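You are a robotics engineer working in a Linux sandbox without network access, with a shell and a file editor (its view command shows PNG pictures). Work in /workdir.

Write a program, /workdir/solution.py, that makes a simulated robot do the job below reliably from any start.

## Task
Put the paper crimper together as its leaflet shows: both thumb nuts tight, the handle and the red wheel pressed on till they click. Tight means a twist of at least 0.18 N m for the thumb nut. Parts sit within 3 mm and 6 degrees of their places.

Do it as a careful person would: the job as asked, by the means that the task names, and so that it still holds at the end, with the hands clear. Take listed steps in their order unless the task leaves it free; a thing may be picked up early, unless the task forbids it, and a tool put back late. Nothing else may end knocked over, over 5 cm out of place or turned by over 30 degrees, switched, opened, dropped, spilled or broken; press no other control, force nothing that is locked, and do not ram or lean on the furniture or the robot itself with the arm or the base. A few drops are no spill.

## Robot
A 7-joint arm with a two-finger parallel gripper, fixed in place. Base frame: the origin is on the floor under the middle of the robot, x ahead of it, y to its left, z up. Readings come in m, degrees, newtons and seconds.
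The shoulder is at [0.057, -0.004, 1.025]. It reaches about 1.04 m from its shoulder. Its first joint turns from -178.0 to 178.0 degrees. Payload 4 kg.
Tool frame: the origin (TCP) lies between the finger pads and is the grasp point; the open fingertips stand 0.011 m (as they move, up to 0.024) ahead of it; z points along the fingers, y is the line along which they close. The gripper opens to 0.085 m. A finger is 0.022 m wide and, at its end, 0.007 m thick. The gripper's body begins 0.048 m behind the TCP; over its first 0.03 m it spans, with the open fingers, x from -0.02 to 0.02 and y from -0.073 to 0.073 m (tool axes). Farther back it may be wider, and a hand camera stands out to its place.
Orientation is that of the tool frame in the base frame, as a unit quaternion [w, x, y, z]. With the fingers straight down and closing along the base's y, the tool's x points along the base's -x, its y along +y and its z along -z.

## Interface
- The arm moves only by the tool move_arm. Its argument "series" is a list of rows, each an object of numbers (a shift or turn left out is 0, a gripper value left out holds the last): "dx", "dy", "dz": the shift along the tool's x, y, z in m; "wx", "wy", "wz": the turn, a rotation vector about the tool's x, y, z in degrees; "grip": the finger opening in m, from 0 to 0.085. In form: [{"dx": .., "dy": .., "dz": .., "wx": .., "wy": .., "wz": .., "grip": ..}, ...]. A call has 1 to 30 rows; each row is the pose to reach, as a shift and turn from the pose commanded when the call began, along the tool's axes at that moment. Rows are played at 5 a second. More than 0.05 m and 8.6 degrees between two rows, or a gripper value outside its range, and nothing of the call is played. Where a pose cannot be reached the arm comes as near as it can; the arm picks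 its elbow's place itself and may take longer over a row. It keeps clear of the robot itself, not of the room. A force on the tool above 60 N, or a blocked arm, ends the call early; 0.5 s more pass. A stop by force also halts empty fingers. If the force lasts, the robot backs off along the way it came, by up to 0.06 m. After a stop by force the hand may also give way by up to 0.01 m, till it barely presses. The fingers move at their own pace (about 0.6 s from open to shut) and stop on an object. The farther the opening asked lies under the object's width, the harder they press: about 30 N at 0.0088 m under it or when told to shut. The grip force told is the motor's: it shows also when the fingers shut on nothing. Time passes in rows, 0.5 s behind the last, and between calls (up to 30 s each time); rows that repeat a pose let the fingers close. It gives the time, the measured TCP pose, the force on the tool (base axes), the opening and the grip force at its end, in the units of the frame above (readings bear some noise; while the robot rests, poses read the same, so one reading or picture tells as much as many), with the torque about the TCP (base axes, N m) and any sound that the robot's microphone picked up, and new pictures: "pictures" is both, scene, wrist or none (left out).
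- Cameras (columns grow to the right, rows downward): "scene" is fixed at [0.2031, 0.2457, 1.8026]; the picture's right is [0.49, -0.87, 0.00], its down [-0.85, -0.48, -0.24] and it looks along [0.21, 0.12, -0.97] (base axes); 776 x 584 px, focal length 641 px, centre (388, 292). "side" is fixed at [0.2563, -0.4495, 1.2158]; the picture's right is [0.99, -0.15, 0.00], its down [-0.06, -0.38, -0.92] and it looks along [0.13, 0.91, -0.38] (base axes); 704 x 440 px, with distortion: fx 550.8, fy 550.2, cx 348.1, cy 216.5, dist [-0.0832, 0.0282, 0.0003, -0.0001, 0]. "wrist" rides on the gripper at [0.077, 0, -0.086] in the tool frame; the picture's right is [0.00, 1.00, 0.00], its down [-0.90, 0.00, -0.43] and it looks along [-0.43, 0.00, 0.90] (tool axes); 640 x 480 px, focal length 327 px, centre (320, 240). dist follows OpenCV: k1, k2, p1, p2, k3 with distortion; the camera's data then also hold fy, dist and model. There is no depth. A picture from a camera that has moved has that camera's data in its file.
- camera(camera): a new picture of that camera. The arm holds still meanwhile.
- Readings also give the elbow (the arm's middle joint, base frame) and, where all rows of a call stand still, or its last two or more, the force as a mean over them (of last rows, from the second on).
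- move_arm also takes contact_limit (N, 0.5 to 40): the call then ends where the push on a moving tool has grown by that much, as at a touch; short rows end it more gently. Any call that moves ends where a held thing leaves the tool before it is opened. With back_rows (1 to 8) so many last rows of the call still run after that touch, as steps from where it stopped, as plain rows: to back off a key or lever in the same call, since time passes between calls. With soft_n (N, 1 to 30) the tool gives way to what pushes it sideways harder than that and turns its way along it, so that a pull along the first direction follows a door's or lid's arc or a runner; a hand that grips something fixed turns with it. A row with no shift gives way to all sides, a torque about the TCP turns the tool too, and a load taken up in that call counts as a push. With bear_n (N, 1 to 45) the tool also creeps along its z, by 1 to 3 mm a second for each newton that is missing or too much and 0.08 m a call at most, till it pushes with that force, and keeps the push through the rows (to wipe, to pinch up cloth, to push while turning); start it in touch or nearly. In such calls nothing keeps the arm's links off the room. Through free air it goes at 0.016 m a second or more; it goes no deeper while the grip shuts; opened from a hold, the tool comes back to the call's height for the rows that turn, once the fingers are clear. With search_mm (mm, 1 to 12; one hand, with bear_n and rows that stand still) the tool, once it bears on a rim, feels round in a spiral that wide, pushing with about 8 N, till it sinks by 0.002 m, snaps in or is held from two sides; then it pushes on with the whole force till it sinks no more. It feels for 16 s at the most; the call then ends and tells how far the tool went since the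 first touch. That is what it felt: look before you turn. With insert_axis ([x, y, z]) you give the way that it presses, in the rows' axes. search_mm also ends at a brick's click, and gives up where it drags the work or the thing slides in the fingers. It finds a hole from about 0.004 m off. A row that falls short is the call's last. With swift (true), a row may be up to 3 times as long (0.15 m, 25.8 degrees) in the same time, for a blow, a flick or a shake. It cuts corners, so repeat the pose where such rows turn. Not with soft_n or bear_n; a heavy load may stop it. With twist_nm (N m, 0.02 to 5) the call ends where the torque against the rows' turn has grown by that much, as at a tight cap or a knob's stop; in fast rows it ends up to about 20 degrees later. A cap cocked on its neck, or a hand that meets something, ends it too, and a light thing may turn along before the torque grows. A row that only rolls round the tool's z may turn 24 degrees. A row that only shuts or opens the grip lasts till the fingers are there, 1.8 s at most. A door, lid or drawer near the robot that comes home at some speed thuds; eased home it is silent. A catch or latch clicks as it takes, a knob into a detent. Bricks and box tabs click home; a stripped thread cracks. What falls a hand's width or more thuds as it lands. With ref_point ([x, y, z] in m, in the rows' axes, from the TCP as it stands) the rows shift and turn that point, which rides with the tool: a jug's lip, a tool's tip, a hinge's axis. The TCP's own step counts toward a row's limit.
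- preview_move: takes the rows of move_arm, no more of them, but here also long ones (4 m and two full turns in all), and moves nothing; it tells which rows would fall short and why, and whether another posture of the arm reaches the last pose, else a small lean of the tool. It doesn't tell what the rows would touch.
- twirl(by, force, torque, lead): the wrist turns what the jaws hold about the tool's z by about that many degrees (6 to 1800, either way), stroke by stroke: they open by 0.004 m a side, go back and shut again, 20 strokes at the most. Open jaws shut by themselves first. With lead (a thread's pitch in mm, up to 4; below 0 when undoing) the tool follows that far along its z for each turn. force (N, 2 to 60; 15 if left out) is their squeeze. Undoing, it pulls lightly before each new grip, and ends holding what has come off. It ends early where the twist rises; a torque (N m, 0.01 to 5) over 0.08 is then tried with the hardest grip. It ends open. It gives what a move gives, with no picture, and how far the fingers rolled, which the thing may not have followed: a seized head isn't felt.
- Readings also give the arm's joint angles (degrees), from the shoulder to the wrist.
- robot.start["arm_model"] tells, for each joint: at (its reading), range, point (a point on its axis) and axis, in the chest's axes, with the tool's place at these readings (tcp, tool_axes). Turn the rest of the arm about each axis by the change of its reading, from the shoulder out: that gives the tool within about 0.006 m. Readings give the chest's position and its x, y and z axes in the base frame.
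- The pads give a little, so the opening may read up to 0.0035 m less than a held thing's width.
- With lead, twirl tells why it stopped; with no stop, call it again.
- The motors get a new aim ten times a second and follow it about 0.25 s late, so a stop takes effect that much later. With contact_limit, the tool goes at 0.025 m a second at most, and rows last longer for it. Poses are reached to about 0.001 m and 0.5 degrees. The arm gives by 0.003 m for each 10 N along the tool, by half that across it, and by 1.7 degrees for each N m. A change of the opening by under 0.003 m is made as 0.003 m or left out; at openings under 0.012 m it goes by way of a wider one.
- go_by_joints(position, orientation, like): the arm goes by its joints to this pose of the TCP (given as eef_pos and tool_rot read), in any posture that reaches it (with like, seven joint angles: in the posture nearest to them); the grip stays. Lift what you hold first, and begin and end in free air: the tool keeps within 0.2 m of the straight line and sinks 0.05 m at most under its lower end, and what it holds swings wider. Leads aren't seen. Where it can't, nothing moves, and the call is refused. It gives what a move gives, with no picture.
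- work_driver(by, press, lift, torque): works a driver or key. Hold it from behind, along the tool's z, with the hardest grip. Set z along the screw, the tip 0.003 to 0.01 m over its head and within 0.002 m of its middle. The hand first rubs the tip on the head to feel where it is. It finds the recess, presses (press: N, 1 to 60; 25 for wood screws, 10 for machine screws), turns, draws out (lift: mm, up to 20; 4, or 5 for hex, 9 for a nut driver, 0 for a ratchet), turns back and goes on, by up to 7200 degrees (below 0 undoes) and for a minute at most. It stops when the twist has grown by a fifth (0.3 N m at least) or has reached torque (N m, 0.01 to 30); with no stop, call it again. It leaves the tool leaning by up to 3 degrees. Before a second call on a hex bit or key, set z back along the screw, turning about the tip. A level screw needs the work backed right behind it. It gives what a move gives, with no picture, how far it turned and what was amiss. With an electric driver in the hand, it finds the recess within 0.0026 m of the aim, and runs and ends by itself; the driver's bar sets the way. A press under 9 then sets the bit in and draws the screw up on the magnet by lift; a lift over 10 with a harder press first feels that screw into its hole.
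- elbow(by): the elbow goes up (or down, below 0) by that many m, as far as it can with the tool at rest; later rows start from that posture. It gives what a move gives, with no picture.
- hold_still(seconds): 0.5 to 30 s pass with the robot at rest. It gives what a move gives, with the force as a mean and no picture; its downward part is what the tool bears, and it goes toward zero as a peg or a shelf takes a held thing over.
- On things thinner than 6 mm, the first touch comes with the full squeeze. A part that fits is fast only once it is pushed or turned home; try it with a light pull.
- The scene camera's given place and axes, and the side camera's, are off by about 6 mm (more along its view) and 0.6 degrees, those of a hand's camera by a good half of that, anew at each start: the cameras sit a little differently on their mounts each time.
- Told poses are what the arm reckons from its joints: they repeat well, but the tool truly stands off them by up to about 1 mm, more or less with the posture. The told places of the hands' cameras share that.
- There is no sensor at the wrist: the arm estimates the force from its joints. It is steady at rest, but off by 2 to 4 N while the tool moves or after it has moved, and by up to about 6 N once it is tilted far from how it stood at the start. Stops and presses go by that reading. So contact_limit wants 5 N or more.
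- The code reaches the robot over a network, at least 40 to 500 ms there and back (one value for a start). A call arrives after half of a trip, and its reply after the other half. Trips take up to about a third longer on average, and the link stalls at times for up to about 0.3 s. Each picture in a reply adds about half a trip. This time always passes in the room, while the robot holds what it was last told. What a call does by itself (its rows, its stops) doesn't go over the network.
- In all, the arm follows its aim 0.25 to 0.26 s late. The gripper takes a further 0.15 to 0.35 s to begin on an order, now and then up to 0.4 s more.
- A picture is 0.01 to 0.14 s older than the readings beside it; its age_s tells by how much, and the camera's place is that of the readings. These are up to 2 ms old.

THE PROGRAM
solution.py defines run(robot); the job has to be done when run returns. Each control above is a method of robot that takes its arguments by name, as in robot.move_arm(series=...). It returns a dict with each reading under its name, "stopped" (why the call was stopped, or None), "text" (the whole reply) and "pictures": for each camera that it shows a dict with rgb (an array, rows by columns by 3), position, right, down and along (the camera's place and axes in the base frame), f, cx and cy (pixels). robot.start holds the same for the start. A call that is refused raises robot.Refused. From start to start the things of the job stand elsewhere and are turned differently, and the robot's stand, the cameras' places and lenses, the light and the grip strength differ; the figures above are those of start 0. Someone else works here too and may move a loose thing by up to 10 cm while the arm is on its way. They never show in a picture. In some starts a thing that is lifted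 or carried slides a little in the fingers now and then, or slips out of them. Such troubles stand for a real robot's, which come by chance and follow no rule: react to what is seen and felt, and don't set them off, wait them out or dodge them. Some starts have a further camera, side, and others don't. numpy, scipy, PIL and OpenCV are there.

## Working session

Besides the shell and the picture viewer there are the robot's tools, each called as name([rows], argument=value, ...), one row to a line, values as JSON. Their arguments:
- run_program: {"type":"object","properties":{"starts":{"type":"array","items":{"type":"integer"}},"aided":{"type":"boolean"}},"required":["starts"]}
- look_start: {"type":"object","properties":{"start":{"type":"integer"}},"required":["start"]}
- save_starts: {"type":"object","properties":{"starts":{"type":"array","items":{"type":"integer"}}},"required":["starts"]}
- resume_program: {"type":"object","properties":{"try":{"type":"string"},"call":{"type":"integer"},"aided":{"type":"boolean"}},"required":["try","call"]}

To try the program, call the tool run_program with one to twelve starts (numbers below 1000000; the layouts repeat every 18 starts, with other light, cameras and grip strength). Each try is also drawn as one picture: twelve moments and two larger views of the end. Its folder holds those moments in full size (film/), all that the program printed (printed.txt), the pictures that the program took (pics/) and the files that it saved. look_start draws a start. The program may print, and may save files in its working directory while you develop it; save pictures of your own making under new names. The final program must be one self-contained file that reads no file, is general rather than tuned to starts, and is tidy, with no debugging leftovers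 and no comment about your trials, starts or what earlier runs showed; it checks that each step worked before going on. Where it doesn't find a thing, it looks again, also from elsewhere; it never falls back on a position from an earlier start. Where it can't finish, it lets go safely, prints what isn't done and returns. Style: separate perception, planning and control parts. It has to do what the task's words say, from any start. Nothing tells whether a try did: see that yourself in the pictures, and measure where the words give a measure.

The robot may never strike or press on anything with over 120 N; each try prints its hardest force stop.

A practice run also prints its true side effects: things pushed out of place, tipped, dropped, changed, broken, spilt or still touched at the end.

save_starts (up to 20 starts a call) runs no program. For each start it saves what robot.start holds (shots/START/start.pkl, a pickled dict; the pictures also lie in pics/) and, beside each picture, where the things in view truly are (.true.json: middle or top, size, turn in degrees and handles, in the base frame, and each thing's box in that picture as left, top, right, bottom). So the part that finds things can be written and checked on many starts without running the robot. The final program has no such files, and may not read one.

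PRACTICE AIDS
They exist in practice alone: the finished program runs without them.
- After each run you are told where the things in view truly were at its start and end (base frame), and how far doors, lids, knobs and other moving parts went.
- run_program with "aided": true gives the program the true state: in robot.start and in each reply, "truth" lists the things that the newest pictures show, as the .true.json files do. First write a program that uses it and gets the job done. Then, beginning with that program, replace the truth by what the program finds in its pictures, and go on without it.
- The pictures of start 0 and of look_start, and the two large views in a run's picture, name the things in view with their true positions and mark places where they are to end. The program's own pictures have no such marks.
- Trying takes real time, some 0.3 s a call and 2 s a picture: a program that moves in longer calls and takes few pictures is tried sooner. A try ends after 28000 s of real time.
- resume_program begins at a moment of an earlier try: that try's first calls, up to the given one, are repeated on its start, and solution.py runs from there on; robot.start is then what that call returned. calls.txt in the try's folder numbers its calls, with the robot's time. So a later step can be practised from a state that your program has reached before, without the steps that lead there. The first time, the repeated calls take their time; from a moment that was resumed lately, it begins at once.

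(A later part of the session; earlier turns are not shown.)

View /workdir/runs/032_start522/film.png

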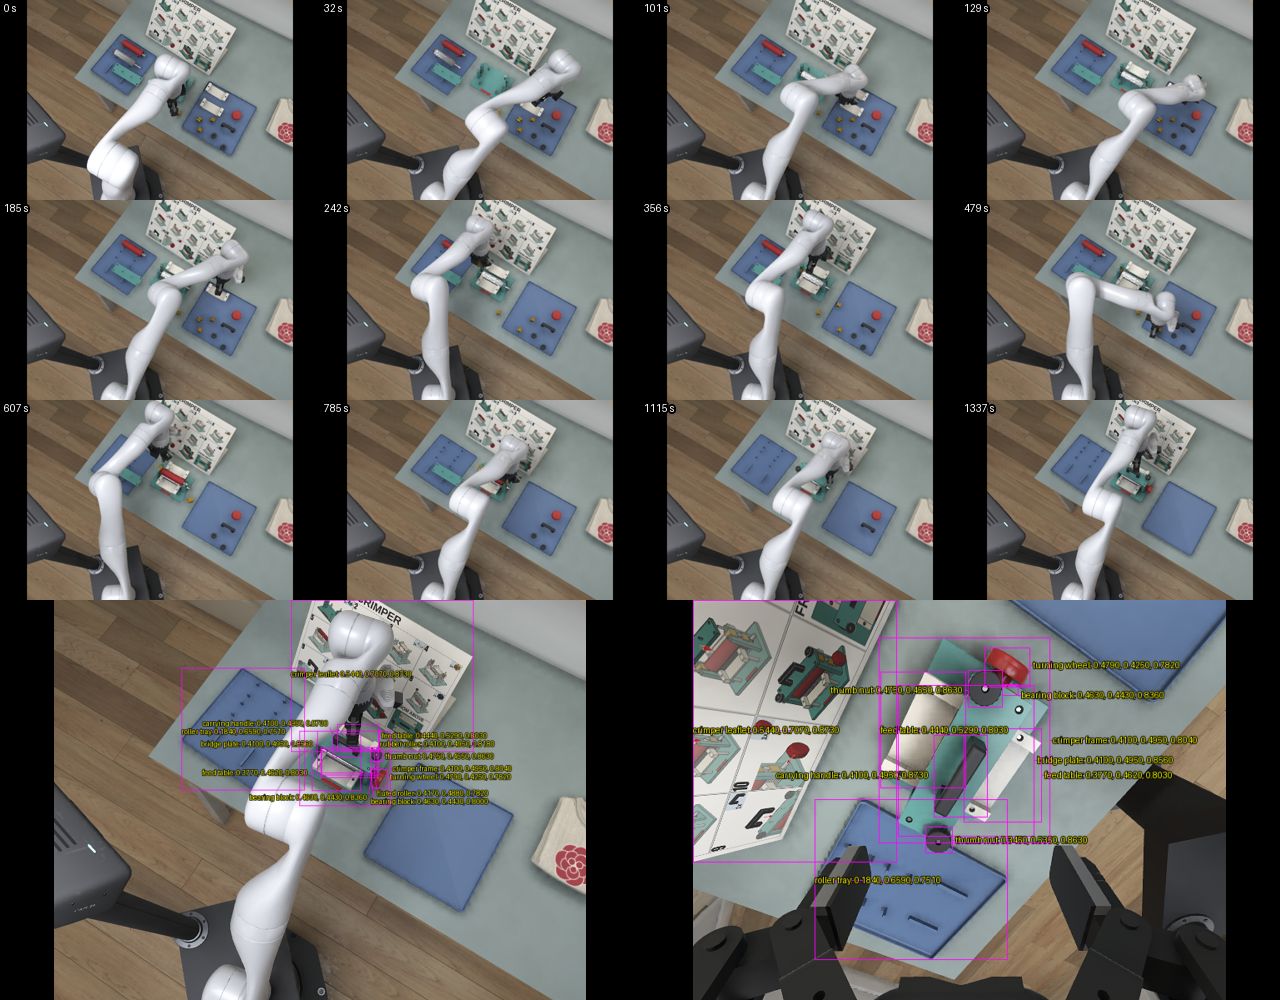

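run_program(starts=[524,525,526,527,528,529,530,531,532,533,534,535])

```text
start 524: the program ran to its end; ended at 818 s after 167 calls; force stops 0; side effects: none; picture: runs/033_start524/film.png
truly, at the start (base frame, m): fluted roller middle [0.251, 0.647, 0.762], turned -122.0 degrees; rubber roller middle [0.293, 0.704, 0.762], turned -113.0 degrees; bridge plate middle [0.166, 0.556, 0.76], turned 102.0 degrees; feed table middle [0.659, 0.331, 0.753], turned -45.0 degrees; bearing block middle [0.529, 0.273, 0.754], turned -18.0 degrees; bearing block middle [0.458, 0.223, 0.754], turned -55.0 degrees; feed table middle [0.604, 0.276, 0.753], turned -45.0 degrees; bearing block middle [0.6, 0.192, 0.754], turned 146.0 degrees; bearing block middle [0.586, 0.087, 0.754], turned 171.0 degrees; thumb nut middle [0.573, 0.134, 0.752], turned -45.0 degrees; thumb nut middle [0.644, 0.103, 0.752], turned -166.0 degrees; carrying handle middle [0.651, 0.156, 0.762], turned -45.0 degrees; turning wheel middle [0.703, 0.212, 0.757], turned -39.0 degrees; roller tray middle [0.233, 0.629, 0.751], turned -45.0 degrees; crimper frame middle [0.445, 0.46, 0.804], turned -45.0 degrees
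truly, at the end (base frame, m): fluted roller middle [0.452, 0.453, 0.782], turned -135.0 degrees; rubber roller middle [0.445, 0.46, 0.818], turned -135.0 degrees; bridge plate middle [0.445, 0.459, 0.856], turned 135.0 degrees; feed table middle [0.412, 0.427, 0.803], turned -45.0 degrees; bearing block middle [0.393, 0.512, 0.8], turned -45.0 degrees; bearing block middle [0.498, 0.408, 0.8], turned -45.0 degrees; feed table middle [0.479, 0.493, 0.803], turned -45.0 degrees; bearing block middle [0.498, 0.408, 0.836], turned 135.0 degrees; bearing block middle [0.393, 0.512, 0.836], turned 135.0 degrees; thumb nut middle [0.38, 0.499, 0.863], turned -36.0 degrees; thumb nut middle [0.51, 0.42, 0.863], turned 175.0 degrees; carrying handle middle [0.445, 0.459, 0.873], turned -45.0 degrees; turning wheel middle [0.515, 0.391, 0.782], turned 45.0 degrees; crimper frame middle [0.445, 0.46, 0.804], turned -45.0 degrees; crimper leaflet middle [0.594, 0.651, 0.873], turned -47.0 degrees; roller tray middle [0.233, 0.629, 0.751], turned -45.0 degrees
The crimper is put together.

start 525: the program ran to its end; ended at 831 s after 163 calls; force stops 0; side effects: none; picture: runs/033_start525/film.png
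truly, at the start (base frame, m): fluted roller middle [0.46, 0.255, 0.762], turned -166.0 degrees; rubber roller middle [0.53, 0.267, 0.762], turned -159.0 degrees; bridge plate middle [0.365, 0.252, 0.76], turned -88.0 degrees; feed table middle [0.55, -0.232, 0.753], turned -90.0 degrees; bearing block middle [0.4, -0.19, 0.754], turned -90.0 degrees; bearing block middle [0.358, -0.19, 0.754], turned -94.0 degrees; feed table middle [0.472, -0.232, 0.753], turned -90.0 degrees; bearing block middle [0.421, -0.288, 0.754], turned 78.0 degrees; bearing block middle [0.343, -0.245, 0.754], turned -90.0 degrees; thumb nut middle [0.35, -0.31, 0.752], turned -90.0 degrees; thumb nut middle [0.295, -0.14, 0.748], turned -127.0 degrees; carrying handle middle [0.373, -0.363, 0.751], turned 28.0 degrees; turning wheel middle [0.51, -0.365, 0.757], turned -90.0 degrees; crimper frame middle [0.49, 0.01, 0.804], turned -90.0 degrees; crimper leaflet middle [0.713, 0.001, 0.873], turned -89.0 degrees; fittings tray middle [0.45, -0.29, 0.746], turned -90.0 degrees
truly, at the end (base frame, m): fluted roller middle [0.49, -0.001, 0.782], turned -180.0 degrees; rubber roller middle [0.49, 0.01, 0.818], turned -180.0 degrees; bridge plate middle [0.49, 0.009, 0.856], turned -90.0 degrees; feed table middle [0.443, 0.011, 0.803], turned 90.0 degrees; bearing block middle [0.49, 0.084, 0.8], turned -90.0 degrees; bearing block middle [0.49, -0.063, 0.836], turned -90.0 degrees; feed table middle [0.537, 0.01, 0.803], turned -90.0 degrees; bearing block middle [0.49, -0.064, 0.8], turned 90.0 degrees; bearing block middle [0.49, 0.084, 0.836], turned -90.0 degrees; thumb nut middle [0.472, 0.084, 0.863], turned -58.0 degrees; thumb nut middle [0.508, -0.064, 0.863], turned -141.0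 degrees; carrying handle middle [0.49, 0.009, 0.873], turned 90.0 degrees; turning wheel middle [0.49, -0.089, 0.782], turned -180.0 degrees; crimper frame middle [0.49, 0.01, 0.804], turned -90.0 degrees; crimper leaflet middle [0.713, 0.001, 0.873], turned -89.0 degrees; roller tray middle [0.436, 0.254, 0.751], turned -88.0 degrees
The crimper is put together.

start 526: the program ran to its end; ended at 975 s after 201 calls; force stops 0; side effects: none; picture: runs/033_start526/film.png
truly, at the start (base frame, m): fluted roller middle [0.216, 0.682, 0.762], turned -141.0 degrees; rubber roller middle [0.258, 0.739, 0.762], turned -131.0 degrees; bridge plate middle [0.149, 0.576, 0.76], turned -78.0 degrees; feed table middle [0.628, 0.362, 0.753], turned -45.0 degrees; bearing block middle [0.514, 0.284, 0.754], turned 122.0 degrees; bearing block middle [0.452, 0.344, 0.75], turned -43.0 degrees; feed table middle [0.574, 0.307, 0.753], turned -45.0 degrees; bearing block middle [0.56, 0.244, 0.754], turned -4.0 degrees; bearing block middle [0.511, 0.204, 0.754], turned -137.0 degrees; thumb nut middle [0.543, 0.165, 0.752], turned -45.0 degrees; thumb nut middle [0.652, 0.154, 0.752], turned -162.0 degrees; carrying handle middle [0.604, 0.215, 0.751], turned 56.0 degrees; turning wheel middle [0.695, 0.24, 0.757], turned -45.0 degrees
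truly, at the end (base frame, m): fluted roller middle [0.417, 0.488, 0.782], turned 45.0 degrees; rubber roller middle [0.41, 0.496, 0.818], turned -135.0 degrees; bridge plate middle [0.41, 0.496, 0.856], turned -45.0 degrees; feed table middle [0.376, 0.462, 0.803], turned -45.0 degrees; bearing block middle [0.358, 0.548, 0.8], turned 135.0 degrees; bearing block middle [0.462, 0.443, 0.836], turned -45.0 degrees; feed table middle [0.443, 0.529, 0.803], turned -45.0 degrees; bearing block middle [0.462, 0.443, 0.8], turned -45.0 degrees; bearing block middle [0.358, 0.547, 0.836], turned -45.0 degrees; thumb nut middle [0.345, 0.535, 0.863], turned -43.0 degrees; thumb nut middle [0.475, 0.456, 0.863], turned -138.0 degrees; carrying handle middle [0.41, 0.496, 0.873], turned 135.0 degrees; turning wheel middle [0.479, 0.426, 0.782], turned -135.0 degrees; crimper frame middle [0.41, 0.495, 0.804], turned -45.0 degrees; crimper leaflet middle [0.579, 0.665, 0.873], turned -42.0 degrees; roller tray middle [0.198, 0.665, 0.751], turned -45.0 degrees
fluted roller: it doesn't go in
The crimper is put together.

start 527: the program ran to its end; ended at 802 s after 156 calls; force stops 0; side effects: none; picture: runs/033_start527/film.png
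truly, at the start (base frame, m): fluted roller middle [0.482, 0.353, 0.762], turned -165.0 degrees; rubber roller middle [0.553, 0.358, 0.762], turned -159.0 degrees; bridge plate middle [0.399, 0.375, 0.76], turned -77.0 degrees; feed table middle [0.547, -0.133, 0.753], turned -88.0 degrees; bearing block middle [0.34, -0.011, 0.75], turned -69.0 degrees; bearing block middle [0.412, -0.129, 0.754], turned -115.0 degrees; feed table middle [0.469, -0.136, 0.753], turned -88.0 degrees; bearing block middle [0.414, -0.188, 0.754], turned -77.0 degrees; bearing block middle [0.327, -0.174, 0.754], turned 89.0 degrees; thumb nut middle [0.35, -0.217, 0.752], turned -88.0 degrees; thumb nut middle [0.34, -0.272, 0.752], turned -170.0 degrees; carrying handle middle [0.421, -0.255, 0.762], turned -88.0 degrees; turning wheel middle [0.475, -0.266, 0.757], turned -54.0 degrees; roller tray middle [0.457, 0.355, 0.751], turned -94.0 degrees; crimper frame middle [0.49, 0.11, 0.804], turned -90.0 degrees
truly, at the end (base frame, m): fluted roller middle [0.49, 0.1, 0.782], turned 180.0 degrees; rubber roller middle [0.49, 0.111, 0.818], turned 0.0 degrees; bridge plate middle [0.49, 0.11, 0.856], turned -90.0 degrees; feed table middle [0.443, 0.111, 0.803], turned 90.0 degrees; bearing block middle [0.49, 0.036, 0.836], turned -90.0 degrees; bearing block middle [0.49, 0.184, 0.8], turned -90.0 degrees; feed table middle [0.537, 0.11, 0.803], turned -90.0 degrees; bearing block middle [0.49, 0.036, 0.8], turned -90.0 degrees; bearing block middle [0.49, 0.184, 0.836], turned 90.0 degrees; thumb nut middle [0.508, 0.036, 0.863], turned -88.0 degrees; thumb nut middle [0.472, 0.184, 0.863], turned -157.0 degrees; carrying handle middle [0.49, 0.11, 0.873], turned -90.0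 degrees; turning wheel middle [0.49, 0.011, 0.782], turned 0.0 degrees; crimper frame middle [0.49, 0.11, 0.804], turned -90.0 degrees; crimper leaflet middle [0.737, 0.106, 0.873], turned -92.0 degrees; roller tray middle [0.458, 0.355, 0.751], turned -94.0 degrees
The crimper is put together.

start 528: the program ran to its end; ended at 887 s after 174 calls; force stops 0; side effects: none; picture: runs/033_start528/film.png
truly, at the start (base frame, m): fluted roller middle [0.071, 0.658, 0.762], turned -131.0 degrees; rubber roller middle [0.121, 0.708, 0.762], turned -124.0 degrees; bridge plate middle [-0.005, 0.601, 0.76], turned -53.0 degrees; feed table middle [0.471, 0.349, 0.753], turned -42.0 degrees; bearing block middle [0.297, 0.326, 0.75], turned 52.0 degrees; bearing block middle [0.251, 0.349, 0.75], turned -112.0 degrees; feed table middle [0.419, 0.29, 0.753], turned -42.0 degrees; bearing block middle [0.381, 0.228, 0.754], turned -42.0 degrees; bearing block middle [0.332, 0.182, 0.754], turned 150.0 degrees; thumb nut middle [0.376, 0.171, 0.752], turned 139.0 degrees; thumb nut middle [0.448, 0.07, 0.752], turned 126.0 degrees; carrying handle middle [0.491, 0.149, 0.751], turned 29.0 degrees; turning wheel middle [0.544, 0.23, 0.757], turned -42.0 degrees; crimper frame middle [0.269, 0.495, 0.804], turned -45.0 degrees; roller tray middle [0.051, 0.643, 0.751], turned -53.0 degrees
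truly, at the end (base frame, m): fluted roller middle [0.276, 0.488, 0.782], turned -135.0 degrees; rubber roller middle [0.268, 0.496, 0.818], turned -135.0 degrees; bridge plate middle [0.269, 0.495, 0.856], turned -45.0 degrees; feed table middle [0.235, 0.462, 0.803], turned -45.0 degrees; bearing block middle [0.216, 0.547, 0.8], turned -45.0 degrees; bearing block middle [0.216, 0.548, 0.836], turned -45.0 degrees; feed table middle [0.302, 0.528, 0.803], turned -45.0 degrees; bearing block middle [0.32, 0.443, 0.8], turned -45.0 degrees; bearing block middle [0.321, 0.443, 0.836], turned 135.0 degrees; thumb nut middle [0.204, 0.535, 0.863], turned 148.0 degrees; thumb nut middle [0.334, 0.455, 0.863], turned 143.0 degrees; carrying handle middle [0.269, 0.495, 0.873], turned -45.0 degrees; turning wheel middle [0.338, 0.425, 0.782], turned 45.0 degrees; crimper frame middle [0.269, 0.495, 0.804], turned -45.0 degrees; crimper leaflet middle [0.38, 0.703, 0.873], turned -44.0 degrees; roller tray middle [0.051, 0.642, 0.751], turned -53.0 degrees
front feed table: it isn't between the fingers
The crimper is put together.

start 529: the program ran to its end; ended at 878 s after 174 calls; force stops 0; side effects: none; picture: runs/033_start529/film.png
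truly, at the start (base frame, m): fluted roller middle [0.142, 0.716, 0.762], turned -118.0 degrees; rubber roller middle [0.179, 0.776, 0.762], turned -111.0 degrees; bridge plate middle [0.081, 0.643, 0.76], turned -40.0 degrees; feed table middle [0.591, 0.398, 0.753], turned -48.0 degrees; bearing block middle [0.466, 0.292, 0.754], turned 136.0 degrees; bearing block middle [0.353, 0.39, 0.75], turned 27.0 degrees; feed table middle [0.534, 0.346, 0.753], turned -48.0 degrees; bearing block middle [0.514, 0.27, 0.754], turned 41.0 degrees; bearing block middle [0.384, 0.292, 0.754], turned 141.0 degrees; thumb nut middle [0.482, 0.179, 0.752], turned -164.0 degrees; thumb nut middle [0.54, 0.157, 0.752], turned -48.0 degrees; carrying handle middle [0.597, 0.206, 0.751], turned -59.0 degrees; turning wheel middle [0.651, 0.273, 0.757], turned -48.0 degrees; fittings tray middle [0.556, 0.288, 0.746], turned -48.0 degrees
truly, at the end (base frame, m): fluted roller middle [0.382, 0.523, 0.782], turned 45.0 degrees; rubber roller middle [0.375, 0.531, 0.818], turned -135.0 degrees; bridge plate middle [0.375, 0.531, 0.856], turned -45.0 degrees; feed table middle [0.341, 0.498, 0.803], turned -45.0 degrees; bearing block middle [0.323, 0.583, 0.836], turned 135.0 degrees; bearing block middle [0.322, 0.583, 0.8], turned -45.0 degrees; feed table middle [0.409, 0.564, 0.803], turned -45.0 degrees; bearing block middle [0.427, 0.478, 0.8], turned 135.0 degrees; bearing block middle [0.427, 0.478, 0.836], turned 135.0 degrees; thumb nut middle [0.44, 0.491, 0.863], turned -168.0 degrees; thumb nut middle [0.31, 0.57, 0.863], turned -27.0 degrees; carrying handle middle [0.375, 0.531, 0.873], turned -45.0 degrees; turning wheel middle [0.445, 0.46, 0.782], turned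 -135.0 degrees; crimper frame middle [0.375, 0.53, 0.804], turned -45.0 degrees; crimper leaflet middle [0.505, 0.726, 0.873], turned -46.0 degrees; fittings tray middle [0.556, 0.288, 0.746], turned -48.0 degrees
The crimper is put together.

start 530: the program ran to its end; ended at 1125 s after 234 calls; force stops 0; side effects: none; picture: runs/033_start530/film.png
truly, at the start (base frame, m): fluted roller middle [0.098, 0.699, 0.762], turned -126.0 degrees; rubber roller middle [0.144, 0.753, 0.762], turned -119.0 degrees; bridge plate middle [0.027, 0.635, 0.76], turned -48.0 degrees; feed table middle [0.517, 0.392, 0.753], turned -42.0 degrees; bearing block middle [0.364, 0.274, 0.754], turned 33.0 degrees; bearing block middle [0.29, 0.382, 0.75], turned 140.0 degrees; feed table middle [0.453, 0.345, 0.753], turned -19.0 degrees; bearing block middle [0.426, 0.272, 0.754], turned -42.0 degrees; bearing block middle [0.388, 0.23, 0.754], turned -42.0 degrees; thumb nut middle [0.589, 0.21, 0.752], turned -153.0 degrees; thumb nut middle [0.44, 0.163, 0.752], turned 3.0 degrees; carrying handle middle [0.507, 0.183, 0.751], turned -43.0 degrees; turning wheel middle [0.553, 0.271, 0.757], turned -66.0 degrees; fittings tray middle [0.493, 0.279, 0.746], turned -42.0 degrees; crimper frame middle [0.304, 0.53, 0.804], turned -45.0 degrees; crimper leaflet middle [0.447, 0.725, 0.873], turned -49.0 degrees
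truly, at the end (base frame, m): fluted roller middle [0.311, 0.524, 0.782], turned 45.0 degrees; rubber roller middle [0.303, 0.531, 0.818], turned -135.0 degrees; bridge plate middle [0.304, 0.531, 0.856], turned 135.0 degrees; feed table middle [0.271, 0.497, 0.803], turned -45.0 degrees; bearing block middle [0.251, 0.583, 0.8], turned -45.0 degrees; bearing block middle [0.356, 0.478, 0.836], turned -45.0 degrees; feed table middle [0.337, 0.564, 0.803], turned -45.0 degrees; bearing block middle [0.356, 0.478, 0.8], turned -45.0 degrees; bearing block middle [0.252, 0.583, 0.836], turned -45.0 degrees; thumb nut middle [0.239, 0.57, 0.863], turned -66.0 degrees; thumb nut middle [0.369, 0.491, 0.863], turned 36.0 degrees; carrying handle middle [0.304, 0.531, 0.873], turned 135.0 degrees; turning wheel middle [0.373, 0.461, 0.782], turned 45.0 degrees; crimper frame middle [0.304, 0.53, 0.804], turned -45.0 degrees; crimper leaflet middle [0.447, 0.725, 0.873], turned -49.0 degrees; roller tray middle [0.08, 0.682, 0.751], turned -48.0 degrees
front feed table: it isn't between the fingers
bridge plate: the bridge plate left the fingers
left thumb nut: the thumb nut left the fingers
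The crimper is put together.

start 531: the program ran to its end; ended at 860 s after 168 calls; force stops 0; side effects: none; picture: runs/033_start531/film.png
truly, at the start (base frame, m): fluted roller middle [0.261, 0.682, 0.762], turned -107.0 degrees; rubber roller middle [0.286, 0.748, 0.762], turned -100.0 degrees; bridge plate middle [0.215, 0.598, 0.76], turned -29.0 degrees; feed table middle [0.694, 0.366, 0.753], turned -45.0 degrees; bearing block middle [0.476, 0.312, 0.75], turned -22.0 degrees; bearing block middle [0.518, 0.25, 0.754], turned -45.0 degrees; feed table middle [0.639, 0.311, 0.753], turned -45.0 degrees; bearing block middle [0.629, 0.241, 0.754], turned 63.0 degrees; bearing block middle [0.557, 0.211, 0.754], turned -45.0 degrees; thumb nut middle [0.608, 0.17, 0.752], turned -45.0 degrees; thumb nut middle [0.665, 0.097, 0.752], turned 124.0 degrees; carrying handle middle [0.683, 0.165, 0.751], turned -17.0 degrees; turning wheel middle [0.728, 0.214, 0.757], turned -39.0 degrees; fittings tray middle [0.665, 0.255, 0.746], turned -45.0 degrees
truly, at the end (base frame, m): fluted roller middle [0.488, 0.488, 0.782], turned 45.0 degrees; rubber roller middle [0.48, 0.496, 0.818], turned -135.0 degrees; bridge plate middle [0.481, 0.495, 0.856], turned -45.0 degrees; feed table middle [0.448, 0.462, 0.803], turned -45.0 degrees; bearing block middle [0.533, 0.443, 0.836], turned 135.0 degrees; bearing block middle [0.428, 0.547, 0.8], turned -45.0 degrees; feed table middle [0.514, 0.528, 0.803], turned -45.0 degrees; bearing block middle [0.428, 0.547, 0.836], turned 135.0 degrees; bearing block middle [0.533, 0.443, 0.8], turned -45.0 degrees; thumb nut middle [0.416, 0.535, 0.863], turned -25.0 degrees; thumb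 nut middle [0.546, 0.455, 0.863], turned -179.0 degrees; carrying handle middle [0.481, 0.495, 0.873], turned 135.0 degrees; turning wheel middle [0.551, 0.425, 0.782], turned -135.0 degrees; crimper frame middle [0.481, 0.495, 0.804], turned -45.0 degrees; crimper leaflet middle [0.589, 0.746, 0.873], turned -50.0 degrees; roller tray middle [0.249, 0.66, 0.751], turned -29.0 degrees
The crimper is put together.

start 532: the program ran to its end; ended at 815 s after 166 calls; force stops 0; side effects: none; picture: runs/033_start532/film.png
truly, at the start (base frame, m): fluted roller middle [0.179, 0.631, 0.762], turned -172.0 degrees; rubber roller middle [0.229, 0.682, 0.762], turned -167.0 degrees; bridge plate middle [0.15, 0.515, 0.76], turned -27.0 degrees; feed table middle [0.589, 0.332, 0.753], turned -50.0 degrees; bearing block middle [0.448, 0.267, 0.754], turned -50.0 degrees; bearing block middle [0.332, 0.28, 0.75], turned 99.0 degrees; feed table middle [0.53, 0.282, 0.753], turned -50.0 degrees; bearing block middle [0.495, 0.238, 0.754], turned -28.0 degrees; bearing block middle [0.46, 0.202, 0.754], turned 5.0 degrees; thumb nut middle [0.487, 0.144, 0.752], turned -50.0 degrees; thumb nut middle [0.558, 0.071, 0.752], turned -14.0 degrees; carrying handle middle [0.545, 0.174, 0.751], turned -137.0 degrees; turning wheel middle [0.645, 0.205, 0.757], turned -50.0 degrees; fittings tray middle [0.551, 0.223, 0.746], turned -50.0 degrees; crimper frame middle [0.375, 0.46, 0.804], turned -45.0 degrees
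truly, at the end (base frame, m): fluted roller middle [0.382, 0.452, 0.782], turned -135.0 degrees; rubber roller middle [0.375, 0.459, 0.818], turned -135.0 degrees; bridge plate middle [0.375, 0.459, 0.856], turned -45.0 degrees; feed table middle [0.342, 0.426, 0.803], turned -45.0 degrees; bearing block middle [0.322, 0.512, 0.8], turned -44.0 degrees; bearing block middle [0.427, 0.407, 0.8], turned 135.0 degrees; feed table middle [0.408, 0.492, 0.803], turned -45.0 degrees; bearing block middle [0.427, 0.407, 0.836], turned -45.0 degrees; bearing block middle [0.322, 0.512, 0.836], turned -44.0 degrees; thumb nut middle [0.31, 0.499, 0.863], turned -53.0 degrees; thumb nut middle [0.44, 0.42, 0.863], turned 1.0 degrees; carrying handle middle [0.375, 0.459, 0.873], turned -45.0 degrees; turning wheel middle [0.445, 0.389, 0.782], turned 45.0 degrees; crimper frame middle [0.375, 0.46, 0.804], turned -45.0 degrees; crimper leaflet middle [0.538, 0.632, 0.873], turned -48.0 degrees; roller tray middle [0.16, 0.616, 0.751], turned -53.0 degrees
The crimper is put together.

start 533: the program ran to its end; ended at 881 s after 175 calls; force stops 0; side effects: none; picture: runs/033_start533/film.png
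truly, at the start (base frame, m): fluted roller middle [0.283, 0.677, 0.762], turned -135.0 degrees; rubber roller middle [0.336, 0.723, 0.762], turned -128.0 degrees; bridge plate middle [0.203, 0.625, 0.76], turned -57.0 degrees; feed table middle [0.689, 0.365, 0.753], turned -48.0 degrees; bearing block middle [0.52, 0.28, 0.754], turned 67.0 degrees; bearing block middle [0.473, 0.334, 0.75], turned 110.0 degrees; feed table middle [0.631, 0.313, 0.753], turned -48.0 degrees; bearing block middle [0.587, 0.255, 0.754], turned -48.0 degrees; bearing block middle [0.529, 0.213, 0.754], turned -82.0 degrees; thumb nut middle [0.584, 0.145, 0.752], turned 53.0 degrees; thumb nut middle [0.659, 0.094, 0.752], turned -53.0 degrees; carrying handle middle [0.668, 0.202, 0.751], turned 55.0 degrees; turning wheel middle [0.749, 0.24, 0.757], turned -48.0 degrees; fittings tray middle [0.654, 0.255, 0.746], turned -48.0 degrees
truly, at the end (base frame, m): fluted roller middle [0.488, 0.488, 0.782], turned 45.0 degrees; rubber roller middle [0.48, 0.496, 0.818], turned -135.0 degrees; bridge plate middle [0.482, 0.495, 0.856], turned -45.0 degrees; feed table middle [0.448, 0.462, 0.803], turned -45.0 degrees; bearing block middle [0.428, 0.547, 0.8], turned 135.0 degrees; bearing block middle [0.428, 0.547, 0.836], turned 135.0 degrees; feed table middle [0.514, 0.528, 0.803], turned -45.0 degrees; bearing block middle [0.533, 0.443, 0.8], turned -45.0 degrees; bearing block middle [0.533, 0.443, 0.836], turned -45.0 degrees; thumb nut middle [0.416, 0.535, 0.863], turned 67.0 degrees; thumb nut middle [0.546, 0.455, 0.863], turned -44.0 degrees; carrying handle middle [0.482, 0.495, 0.873], turned 135.0 degrees; turning wheel middle [0.55, 0.425, 0.782], turned -135.0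 degrees; crimper frame middle [0.481, 0.495, 0.804], turned -45.0 degrees; crimper leaflet middle [0.614, 0.72, 0.873], turned -43.0 degrees; roller tray middle [0.262, 0.663, 0.751], turned -57.0 degrees
The crimper is put together.

start 534: the program ran to its end; ended at 1031 s after 214 calls; force stops 0; side effects: none; picture: runs/033_start534/film.png
truly, at the start (base frame, m): fluted roller middle [0.311, 0.648, 0.762], turned -166.0 degrees; rubber roller middle [0.355, 0.703, 0.762], turned -159.0 degrees; bridge plate middle [0.275, 0.525, 0.76], turned -61.0 degrees; feed table middle [0.731, 0.333, 0.753], turned -44.0 degrees; bearing block middle [0.476, 0.302, 0.75], turned 172.0 degrees; bearing block middle [0.558, 0.212, 0.754], turned -44.0 degrees; feed table middle [0.677, 0.276, 0.753], turned -44.0 degrees; bearing block middle [0.637, 0.215, 0.754], turned -44.0 degrees; bearing block middle [0.598, 0.174, 0.754], turned -44.0 degrees; thumb nut middle [0.656, 0.119, 0.752], turned -114.0 degrees; thumb nut middle [0.732, 0.071, 0.752], turned -33.0 degrees; carrying handle middle [0.767, 0.175, 0.751], turned -43.0 degrees; turning wheel middle [0.719, 0.148, 0.757], turned 19.0 degrees; roller tray middle [0.292, 0.631, 0.751], turned -47.0 degrees
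truly, at the end (base frame, m): fluted roller middle [0.523, 0.452, 0.782], turned 45.0 degrees; rubber roller middle [0.516, 0.46, 0.818], turned -135.0 degrees; bridge plate middle [0.517, 0.459, 0.856], turned -45.0 degrees; feed table middle [0.482, 0.426, 0.803], turned -45.0 degrees; bearing block middle [0.464, 0.512, 0.8], turned 135.0 degrees; bearing block middle [0.568, 0.407, 0.8], turned -45.0 degrees; feed table middle [0.549, 0.493, 0.803], turned -45.0 degrees; bearing block middle [0.568, 0.407, 0.836], turned 135.0 degrees; bearing block middle [0.464, 0.512, 0.836], turned -45.0 degrees; thumb nut middle [0.451, 0.499, 0.863], turned -102.0 degrees; thumb nut middle [0.581, 0.42, 0.863], turned -26.0 degrees; carrying handle middle [0.517, 0.459, 0.873], turned 135.0 degrees; turning wheel middle [0.586, 0.389, 0.782], turned -135.0 degrees; crimper frame middle [0.516, 0.46, 0.804], turned -45.0 degrees; crimper leaflet middle [0.687, 0.654, 0.873], turned -48.0 degrees; roller tray middle [0.292, 0.631, 0.751], turned -47.0 degrees
back feed table: the feed table left the fingers
upper left bearing block: the bearing block left the fingers
red wheel: the turning wheel left the fingers
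The crimper is put together.

start 535: the program ran to its end; ended at 801 s after 157 calls; force stops 0; side effects: none; picture: runs/033_start535/film.png
truly, at the start (base frame, m): fluted roller middle [0.175, 0.644, 0.762], turned -125.0 degrees; rubber roller middle [0.22, 0.699, 0.762], turned -119.0 degrees; bridge plate middle [0.105, 0.58, 0.76], turned -48.0 degrees; feed table middle [0.573, 0.322, 0.753], turned 132.0 degrees; bearing block middle [0.406, 0.293, 0.75], turned 177.0 degrees; bearing block middle [0.358, 0.268, 0.75], turned -76.0 degrees; feed table middle [0.524, 0.25, 0.753], turned -41.0 degrees; bearing block middle [0.507, 0.165, 0.754], turned -54.0 degrees; bearing block middle [0.45, 0.144, 0.754], turned -41.0 degrees; thumb nut middle [0.532, 0.088, 0.752], turned 15.0 degrees; thumb nut middle [0.565, 0.031, 0.752], turned 159.0 degrees; carrying handle middle [0.58, 0.134, 0.762], turned -41.0 degrees; turning wheel middle [0.617, 0.187, 0.757], turned 60.0 degrees; fittings tray middle [0.554, 0.196, 0.746], turned -41.0 degrees
truly, at the end (base frame, m): fluted roller middle [0.382, 0.453, 0.782], turned -135.0 degrees; rubber roller middle [0.374, 0.46, 0.818], turned -135.0 degrees; bridge plate middle [0.375, 0.46, 0.856], turned -45.0 degrees; feed table middle [0.342, 0.426, 0.803], turned 135.0 degrees; bearing block middle [0.427, 0.407, 0.836], turned -45.0 degrees; bearing block middle [0.322, 0.512, 0.8], turned -45.0 degrees; feed table middle [0.408, 0.493, 0.803], turned -45.0 degrees; bearing block middle [0.427, 0.407, 0.8], turned -45.0 degrees; bearing block middle [0.322, 0.512, 0.836], turned -45.0 degrees; thumb nut middle [0.31, 0.499, 0.863], turned 34.0 degrees; thumb nut middle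 [0.44, 0.42, 0.863], turned -180.0 degrees; carrying handle middle [0.375, 0.46, 0.873], turned -45.0 degrees; turning wheel middle [0.444, 0.39, 0.782], turned 45.0 degrees; crimper frame middle [0.375, 0.46, 0.804], turned -45.0 degrees; crimper leaflet middle [0.5, 0.68, 0.873], turned -50.0 degrees; roller tray middle [0.157, 0.628, 0.751], turned -48.0 degrees
The crimper is put together.
```

```bash
cd /workdir && tail -32 runs/033_start534/calls.txt | cut -c1-260; echo; grep -n -i "click\|snap\|NUT_TORQUE\|torque" solution.py | head -40
```

```text
183 929.2 s move_arm
184 930.4 s move_arm
185 932.8 s move_arm
186 938.2 s move_arm
187 940.6 s move_arm
188 942.8 s move_arm
189 943.7 s move_arm
190 945.2 s move_arm
191 947.7 s move_arm
192 950.6 s move_arm
193 952.5 s move_arm
194 955.9 s move_arm
195 959.6 s move_arm
196 963.3 s move_arm
197 965.7 s move_arm
198 969.6 s move_arm
199 986.9 s move_arm
200 991.3 s move_arm
201 1001.3 s move_arm
202 1003.7 s move_arm
203 1005.9 s move_arm
204 1007.4 s move_arm
205 1009.9 s move_arm
206 1014.9 s move_arm
207 1016.6 s move_arm
208 1018.4 s move_arm
209 1021.3 s move_arm
210 1022.5 s move_arm
211 1023.7 s move_arm
212 1025.8 s move_arm
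213 1028.0 s move_arm
214 1031.0 s move_arm

1640:        for sound in re.findall(r"snap|click|pop", str(reply.get("heard"))):
1725:        """Pushes along a way, harder step by step, till a click, the depth or the force is reached; then eases off."""
1737:    def twirl(self, degrees, torque):
1738:        """Screws the nut between the fingers on, or off; tells whether the torque was reached."""
1740:        stop = self.read(self.robot.twirl(by=degrees, lead=float(lead), torque=torque))["stopped"]
1743:        return bool(stop) and "torque asked" in stop
1751:NUT_TORQUE = 0.3
2000:        """Presses the load home; tells whether it clicked or else holds against a light pull."""
2013:            if arm.twirl(600, NUT_TORQUE):
2018:                arm.twirl(-360, 2 * NUT_TORQUE)
```

View /workdir/runs/033_start530/film.png

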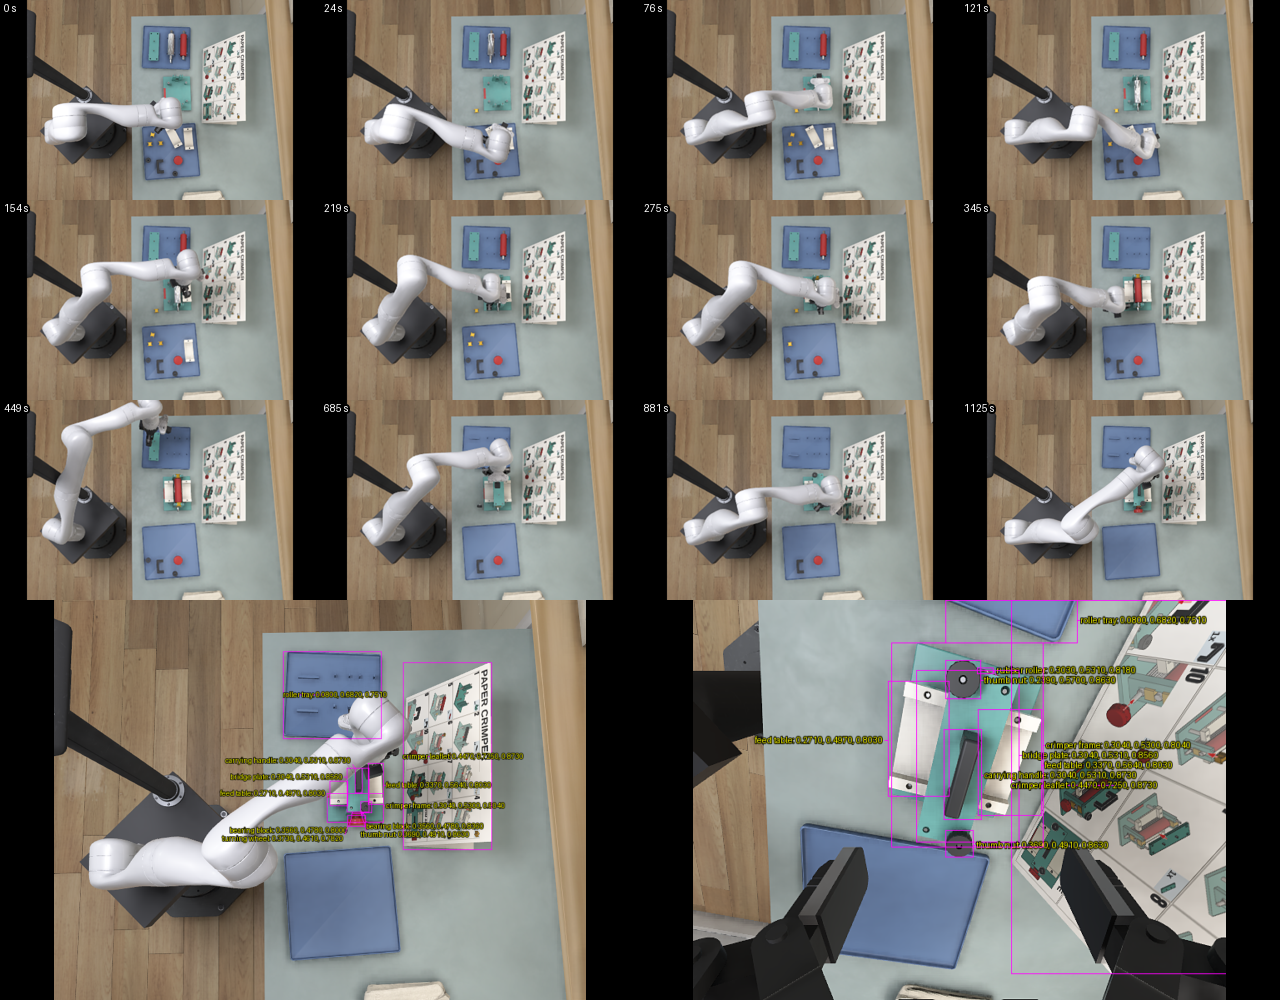

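View /workdir/runs/033_start534/film.png

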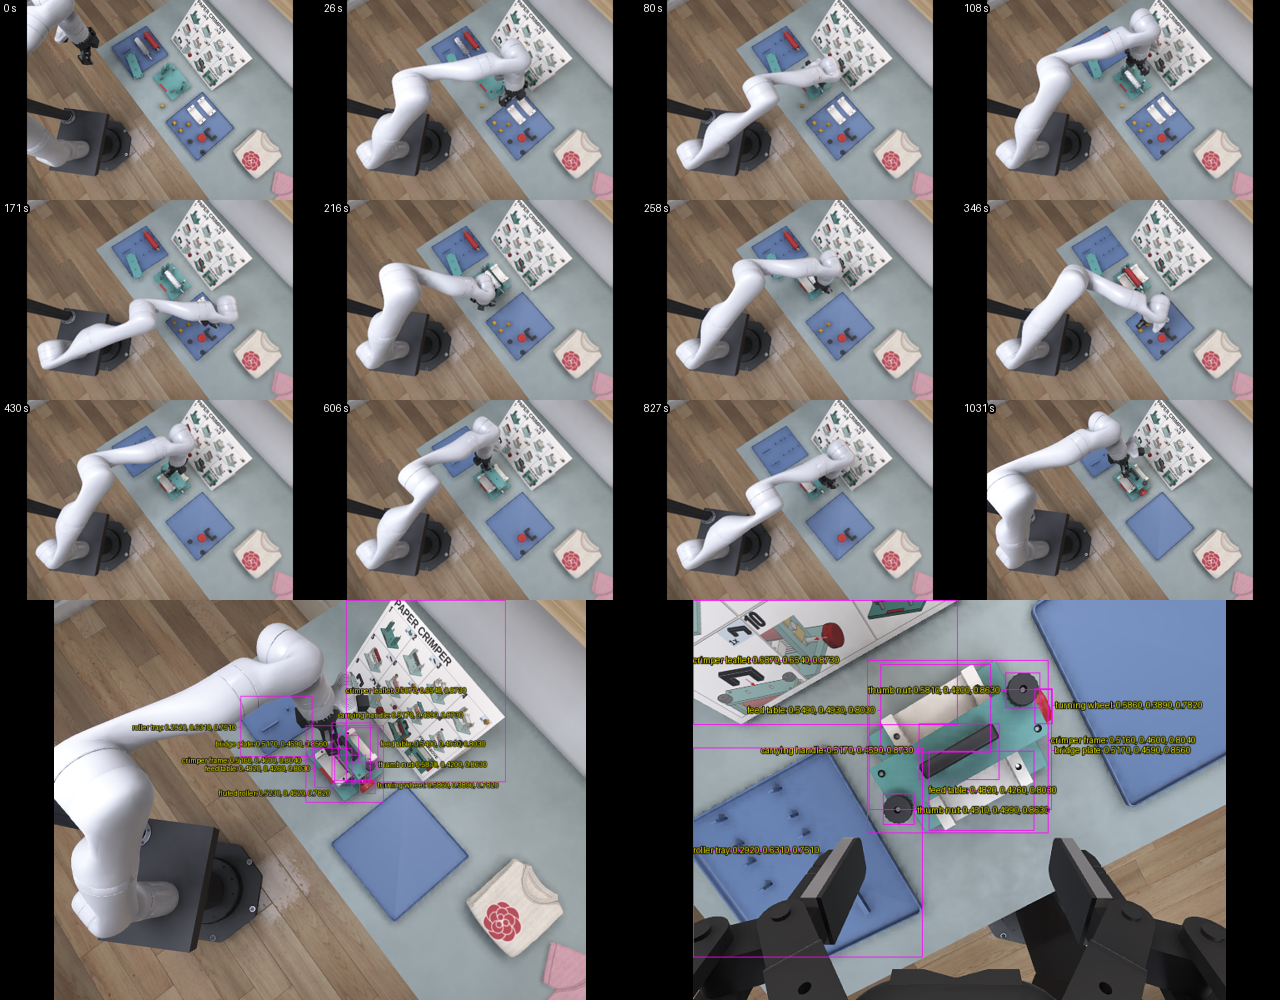

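```bash
cd /workdir && sed -n 1995,2105p solution.py; echo ------; for d in runs/032_start* runs/033_start*; do cmp -s $d/solution.py solution.py || echo "DIFFERENT $d"; grep -v "put together" $d/printed.txt | sed "s|^|$(basename $d): |"; done; grep -l "The crimper is put together" runs/03[23]_start*/printed.txt | wc -l; cmp solution.py p_run31/solution_final.py && echo unchanged; grep -n "open(\|np.load\|pickle\|truth\|imread\|imwrite" solution.py | head
```

```text
        goal = self.tool_for(seat, np.clip(self.remaining(seat), 0, free))
        misfit = seat.kind.misfit(arm.tool @ arm.load.pose, goal @ arm.load.pose)
        return misfit < 4.5 * MM and (seat.kind.long or self.remaining(seat) < free + 3 * MM)

    def press_on(self, seat):
        """Presses the load home; tells whether it clicked or else holds against a light pull."""
        arm, way = self.arm, self.way(seat)
        if not arm.fastened:
            arm.press(way, seat.snug + 6 * MM, PRESS_FORCE)
        arm.fastened = arm.fastened or arm.feel([(arm.tool.shifted(-8 * MM * way), 0.01)], 10)
        return arm.fastened

    def screw_down(self, seat):
        """Screws the nut on till it is tight; where it gets tight too high up, it is eased back and run on again."""
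        arm, place = self.arm, (self.scene.frame.pose @ seat.pose).p
        stance = np.r_[arm.tool.p[:2], place[2] + fingertip(arm.gap) + 5.5 * MM]
        arm.load = None
        for _ in range(8):
            if arm.twirl(600, NUT_TORQUE):
                nut = self.scene.at_seat(seat, [arm.look()])
                arm.fastened = nut.pose.p[2] - place[2] < 3 * MM or nut.quality < 0.5
                if arm.fastened:
                    return
                arm.twirl(-360, 2 * NUT_TORQUE)
            arm.feel([(Pose(stance, arm.tool.R), 0.01)], 8)
        raise Setback("it doesn't get tight")

    def insert(self, seat):
        if not self.arm.load.grasp.guided:
            self.travel(self.tool_for(seat, seat.travel + 0.02))
        for _ in range(3):
            if self.remaining(seat) > seat.travel:
                self.align(seat)
            if self.enter(seat):
                if seat.kind is NUT:
                    return self.screw_down(seat)
                if not seat.snug or self.press_on(seat):
                    return None
            self.draw_out((self.remaining(seat) - seat.travel - 0.012) * self.way(seat), 0.015, 12)
        raise Setback("it doesn't go in")

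    def sits_right(self, seat, views):
        self.scene.track_frame(views[-1], [Thing(seat.kind, self.scene.frame.pose @ seat.pose)])
        thing = self.scene.at_seat(seat, views)
        return thing.quality > 0.4 and self.scene.is_home(seat, thing)

    # ---- the whole

    def mount(self, seat):
        """Brings a part to its seat, with new grips on the way where it needs them, and sees that it sits right."""
        arm, scene = self.arm, self.scene
        for thing in scene.loose:
            if scene.is_home(seat, thing) and (arm.fastened or not seat.snug):
                return scene.loose.remove(thing)
        for _ in range(4):
            self.fetch(seat)
            if arm.load.grasp.direct:
                break
            self.set_down(arm.load.grasp.target @ arm.load.pose.inv(), arm.load.grasp.flat)
        else:
            raise Setback("it can't be turned the right way")
        self.insert(seat)
        arm.let_go(-(min(seat.travel, 0.02) + 0.025) * self.way(seat), look=True)
        if seat.snug and not arm.fastened:
            raise Setback("it has come loose again")
        if not (self.sits_right(seat, [arm.look()]) or self.sits_right(seat, self.look_at_seat(seat))):
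            raise Setback("it doesn't sit right")

    def free_hand(self):
        """Puts back what the hand still holds, if that came from a tray and is free, and lifts the hand."""
        arm = self.arm
        if arm.holding() and not arm.load.grasp.guided:
            self.draw_out(0.02 * Z, 0.025, 15)
            self.set_down(arm.load.grasp.source @ arm.load.grasp.hand)
        else:
            arm.let_go(0.05 * Z)

    def fill(self, seat):
        """Mounts a seat's part, taking stock after each setback; tells whether it is done."""
        self.arm.fastened = False
        for attempt in range(ATTEMPTS):
            try:
                if attempt:
                    self.take_stock(seat)
                elif self.scene.frame is None:
                    self.survey()
                self.mount(seat)
                return True
            except self.troubles as trouble:
                print(f"{seat.name}: {trouble}")
        return False

    def withdraw(self):
        """Ends with the hand empty and clear of the work."""
        try:
            self.free_hand()
            if self.scene.frame:
                self.look_at(self.scene.frame.centre, 0.3)
        except self.troubles:
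            self.arm.let_go(0.05 * Z)

    def work(self):
        for seat in itertools.takewhile(self.fill, SEATS[len(self.scene.seated):]):
            self.scene.seated.append(seat)
        self.withdraw()
        left = [seat.name for seat in SEATS if seat not in self.scene.seated]
        print("Not mounted: " + ", ".join(left) if left else "The crimper is put together.")


def run(robot):
    Job(robot).work()
------
032_start512: fluted roller: it doesn't go in
032_start513: red wheel: it doesn't go in
032_start514: front feed table: it isn't between the fingers
032_start515: fluted roller: it doesn't go in
032_start515: carrying handle: the carrying handle left the fingers
032_start518: carrying handle: it isn't where it was
032_start518: carrying handle: the carrying handle left the fingers
032_start520: upper right bearing block: the bearing block left the fingers
032_start521: upper left bearing block: it isn't between the fingers
032_start522: front feed table: the feed table left the fingers
032_start522: lower right bearing block: the bearing block left the fingers
032_start522: lower right bearing block: the bearing block left the fingers
032_start522: lower right bearing block: the bearing block left the fingers
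032_start522: upper right bearing block: it can't be gripped
033_start526: fluted roller: it doesn't go in
033_start528: front feed table: it isn't between the fingers
033_start530: front feed table: it isn't between the fingers
033_start530: bridge plate: the bridge plate left the fingers
033_start530: left thumb nut: the thumb nut left the fingers
033_start534: back feed table: the feed table left the fingers
033_start534: upper left bearing block: the bearing block left the fingers
033_start534: red wheel: the turning wheel left the fingers
24
unchanged
```

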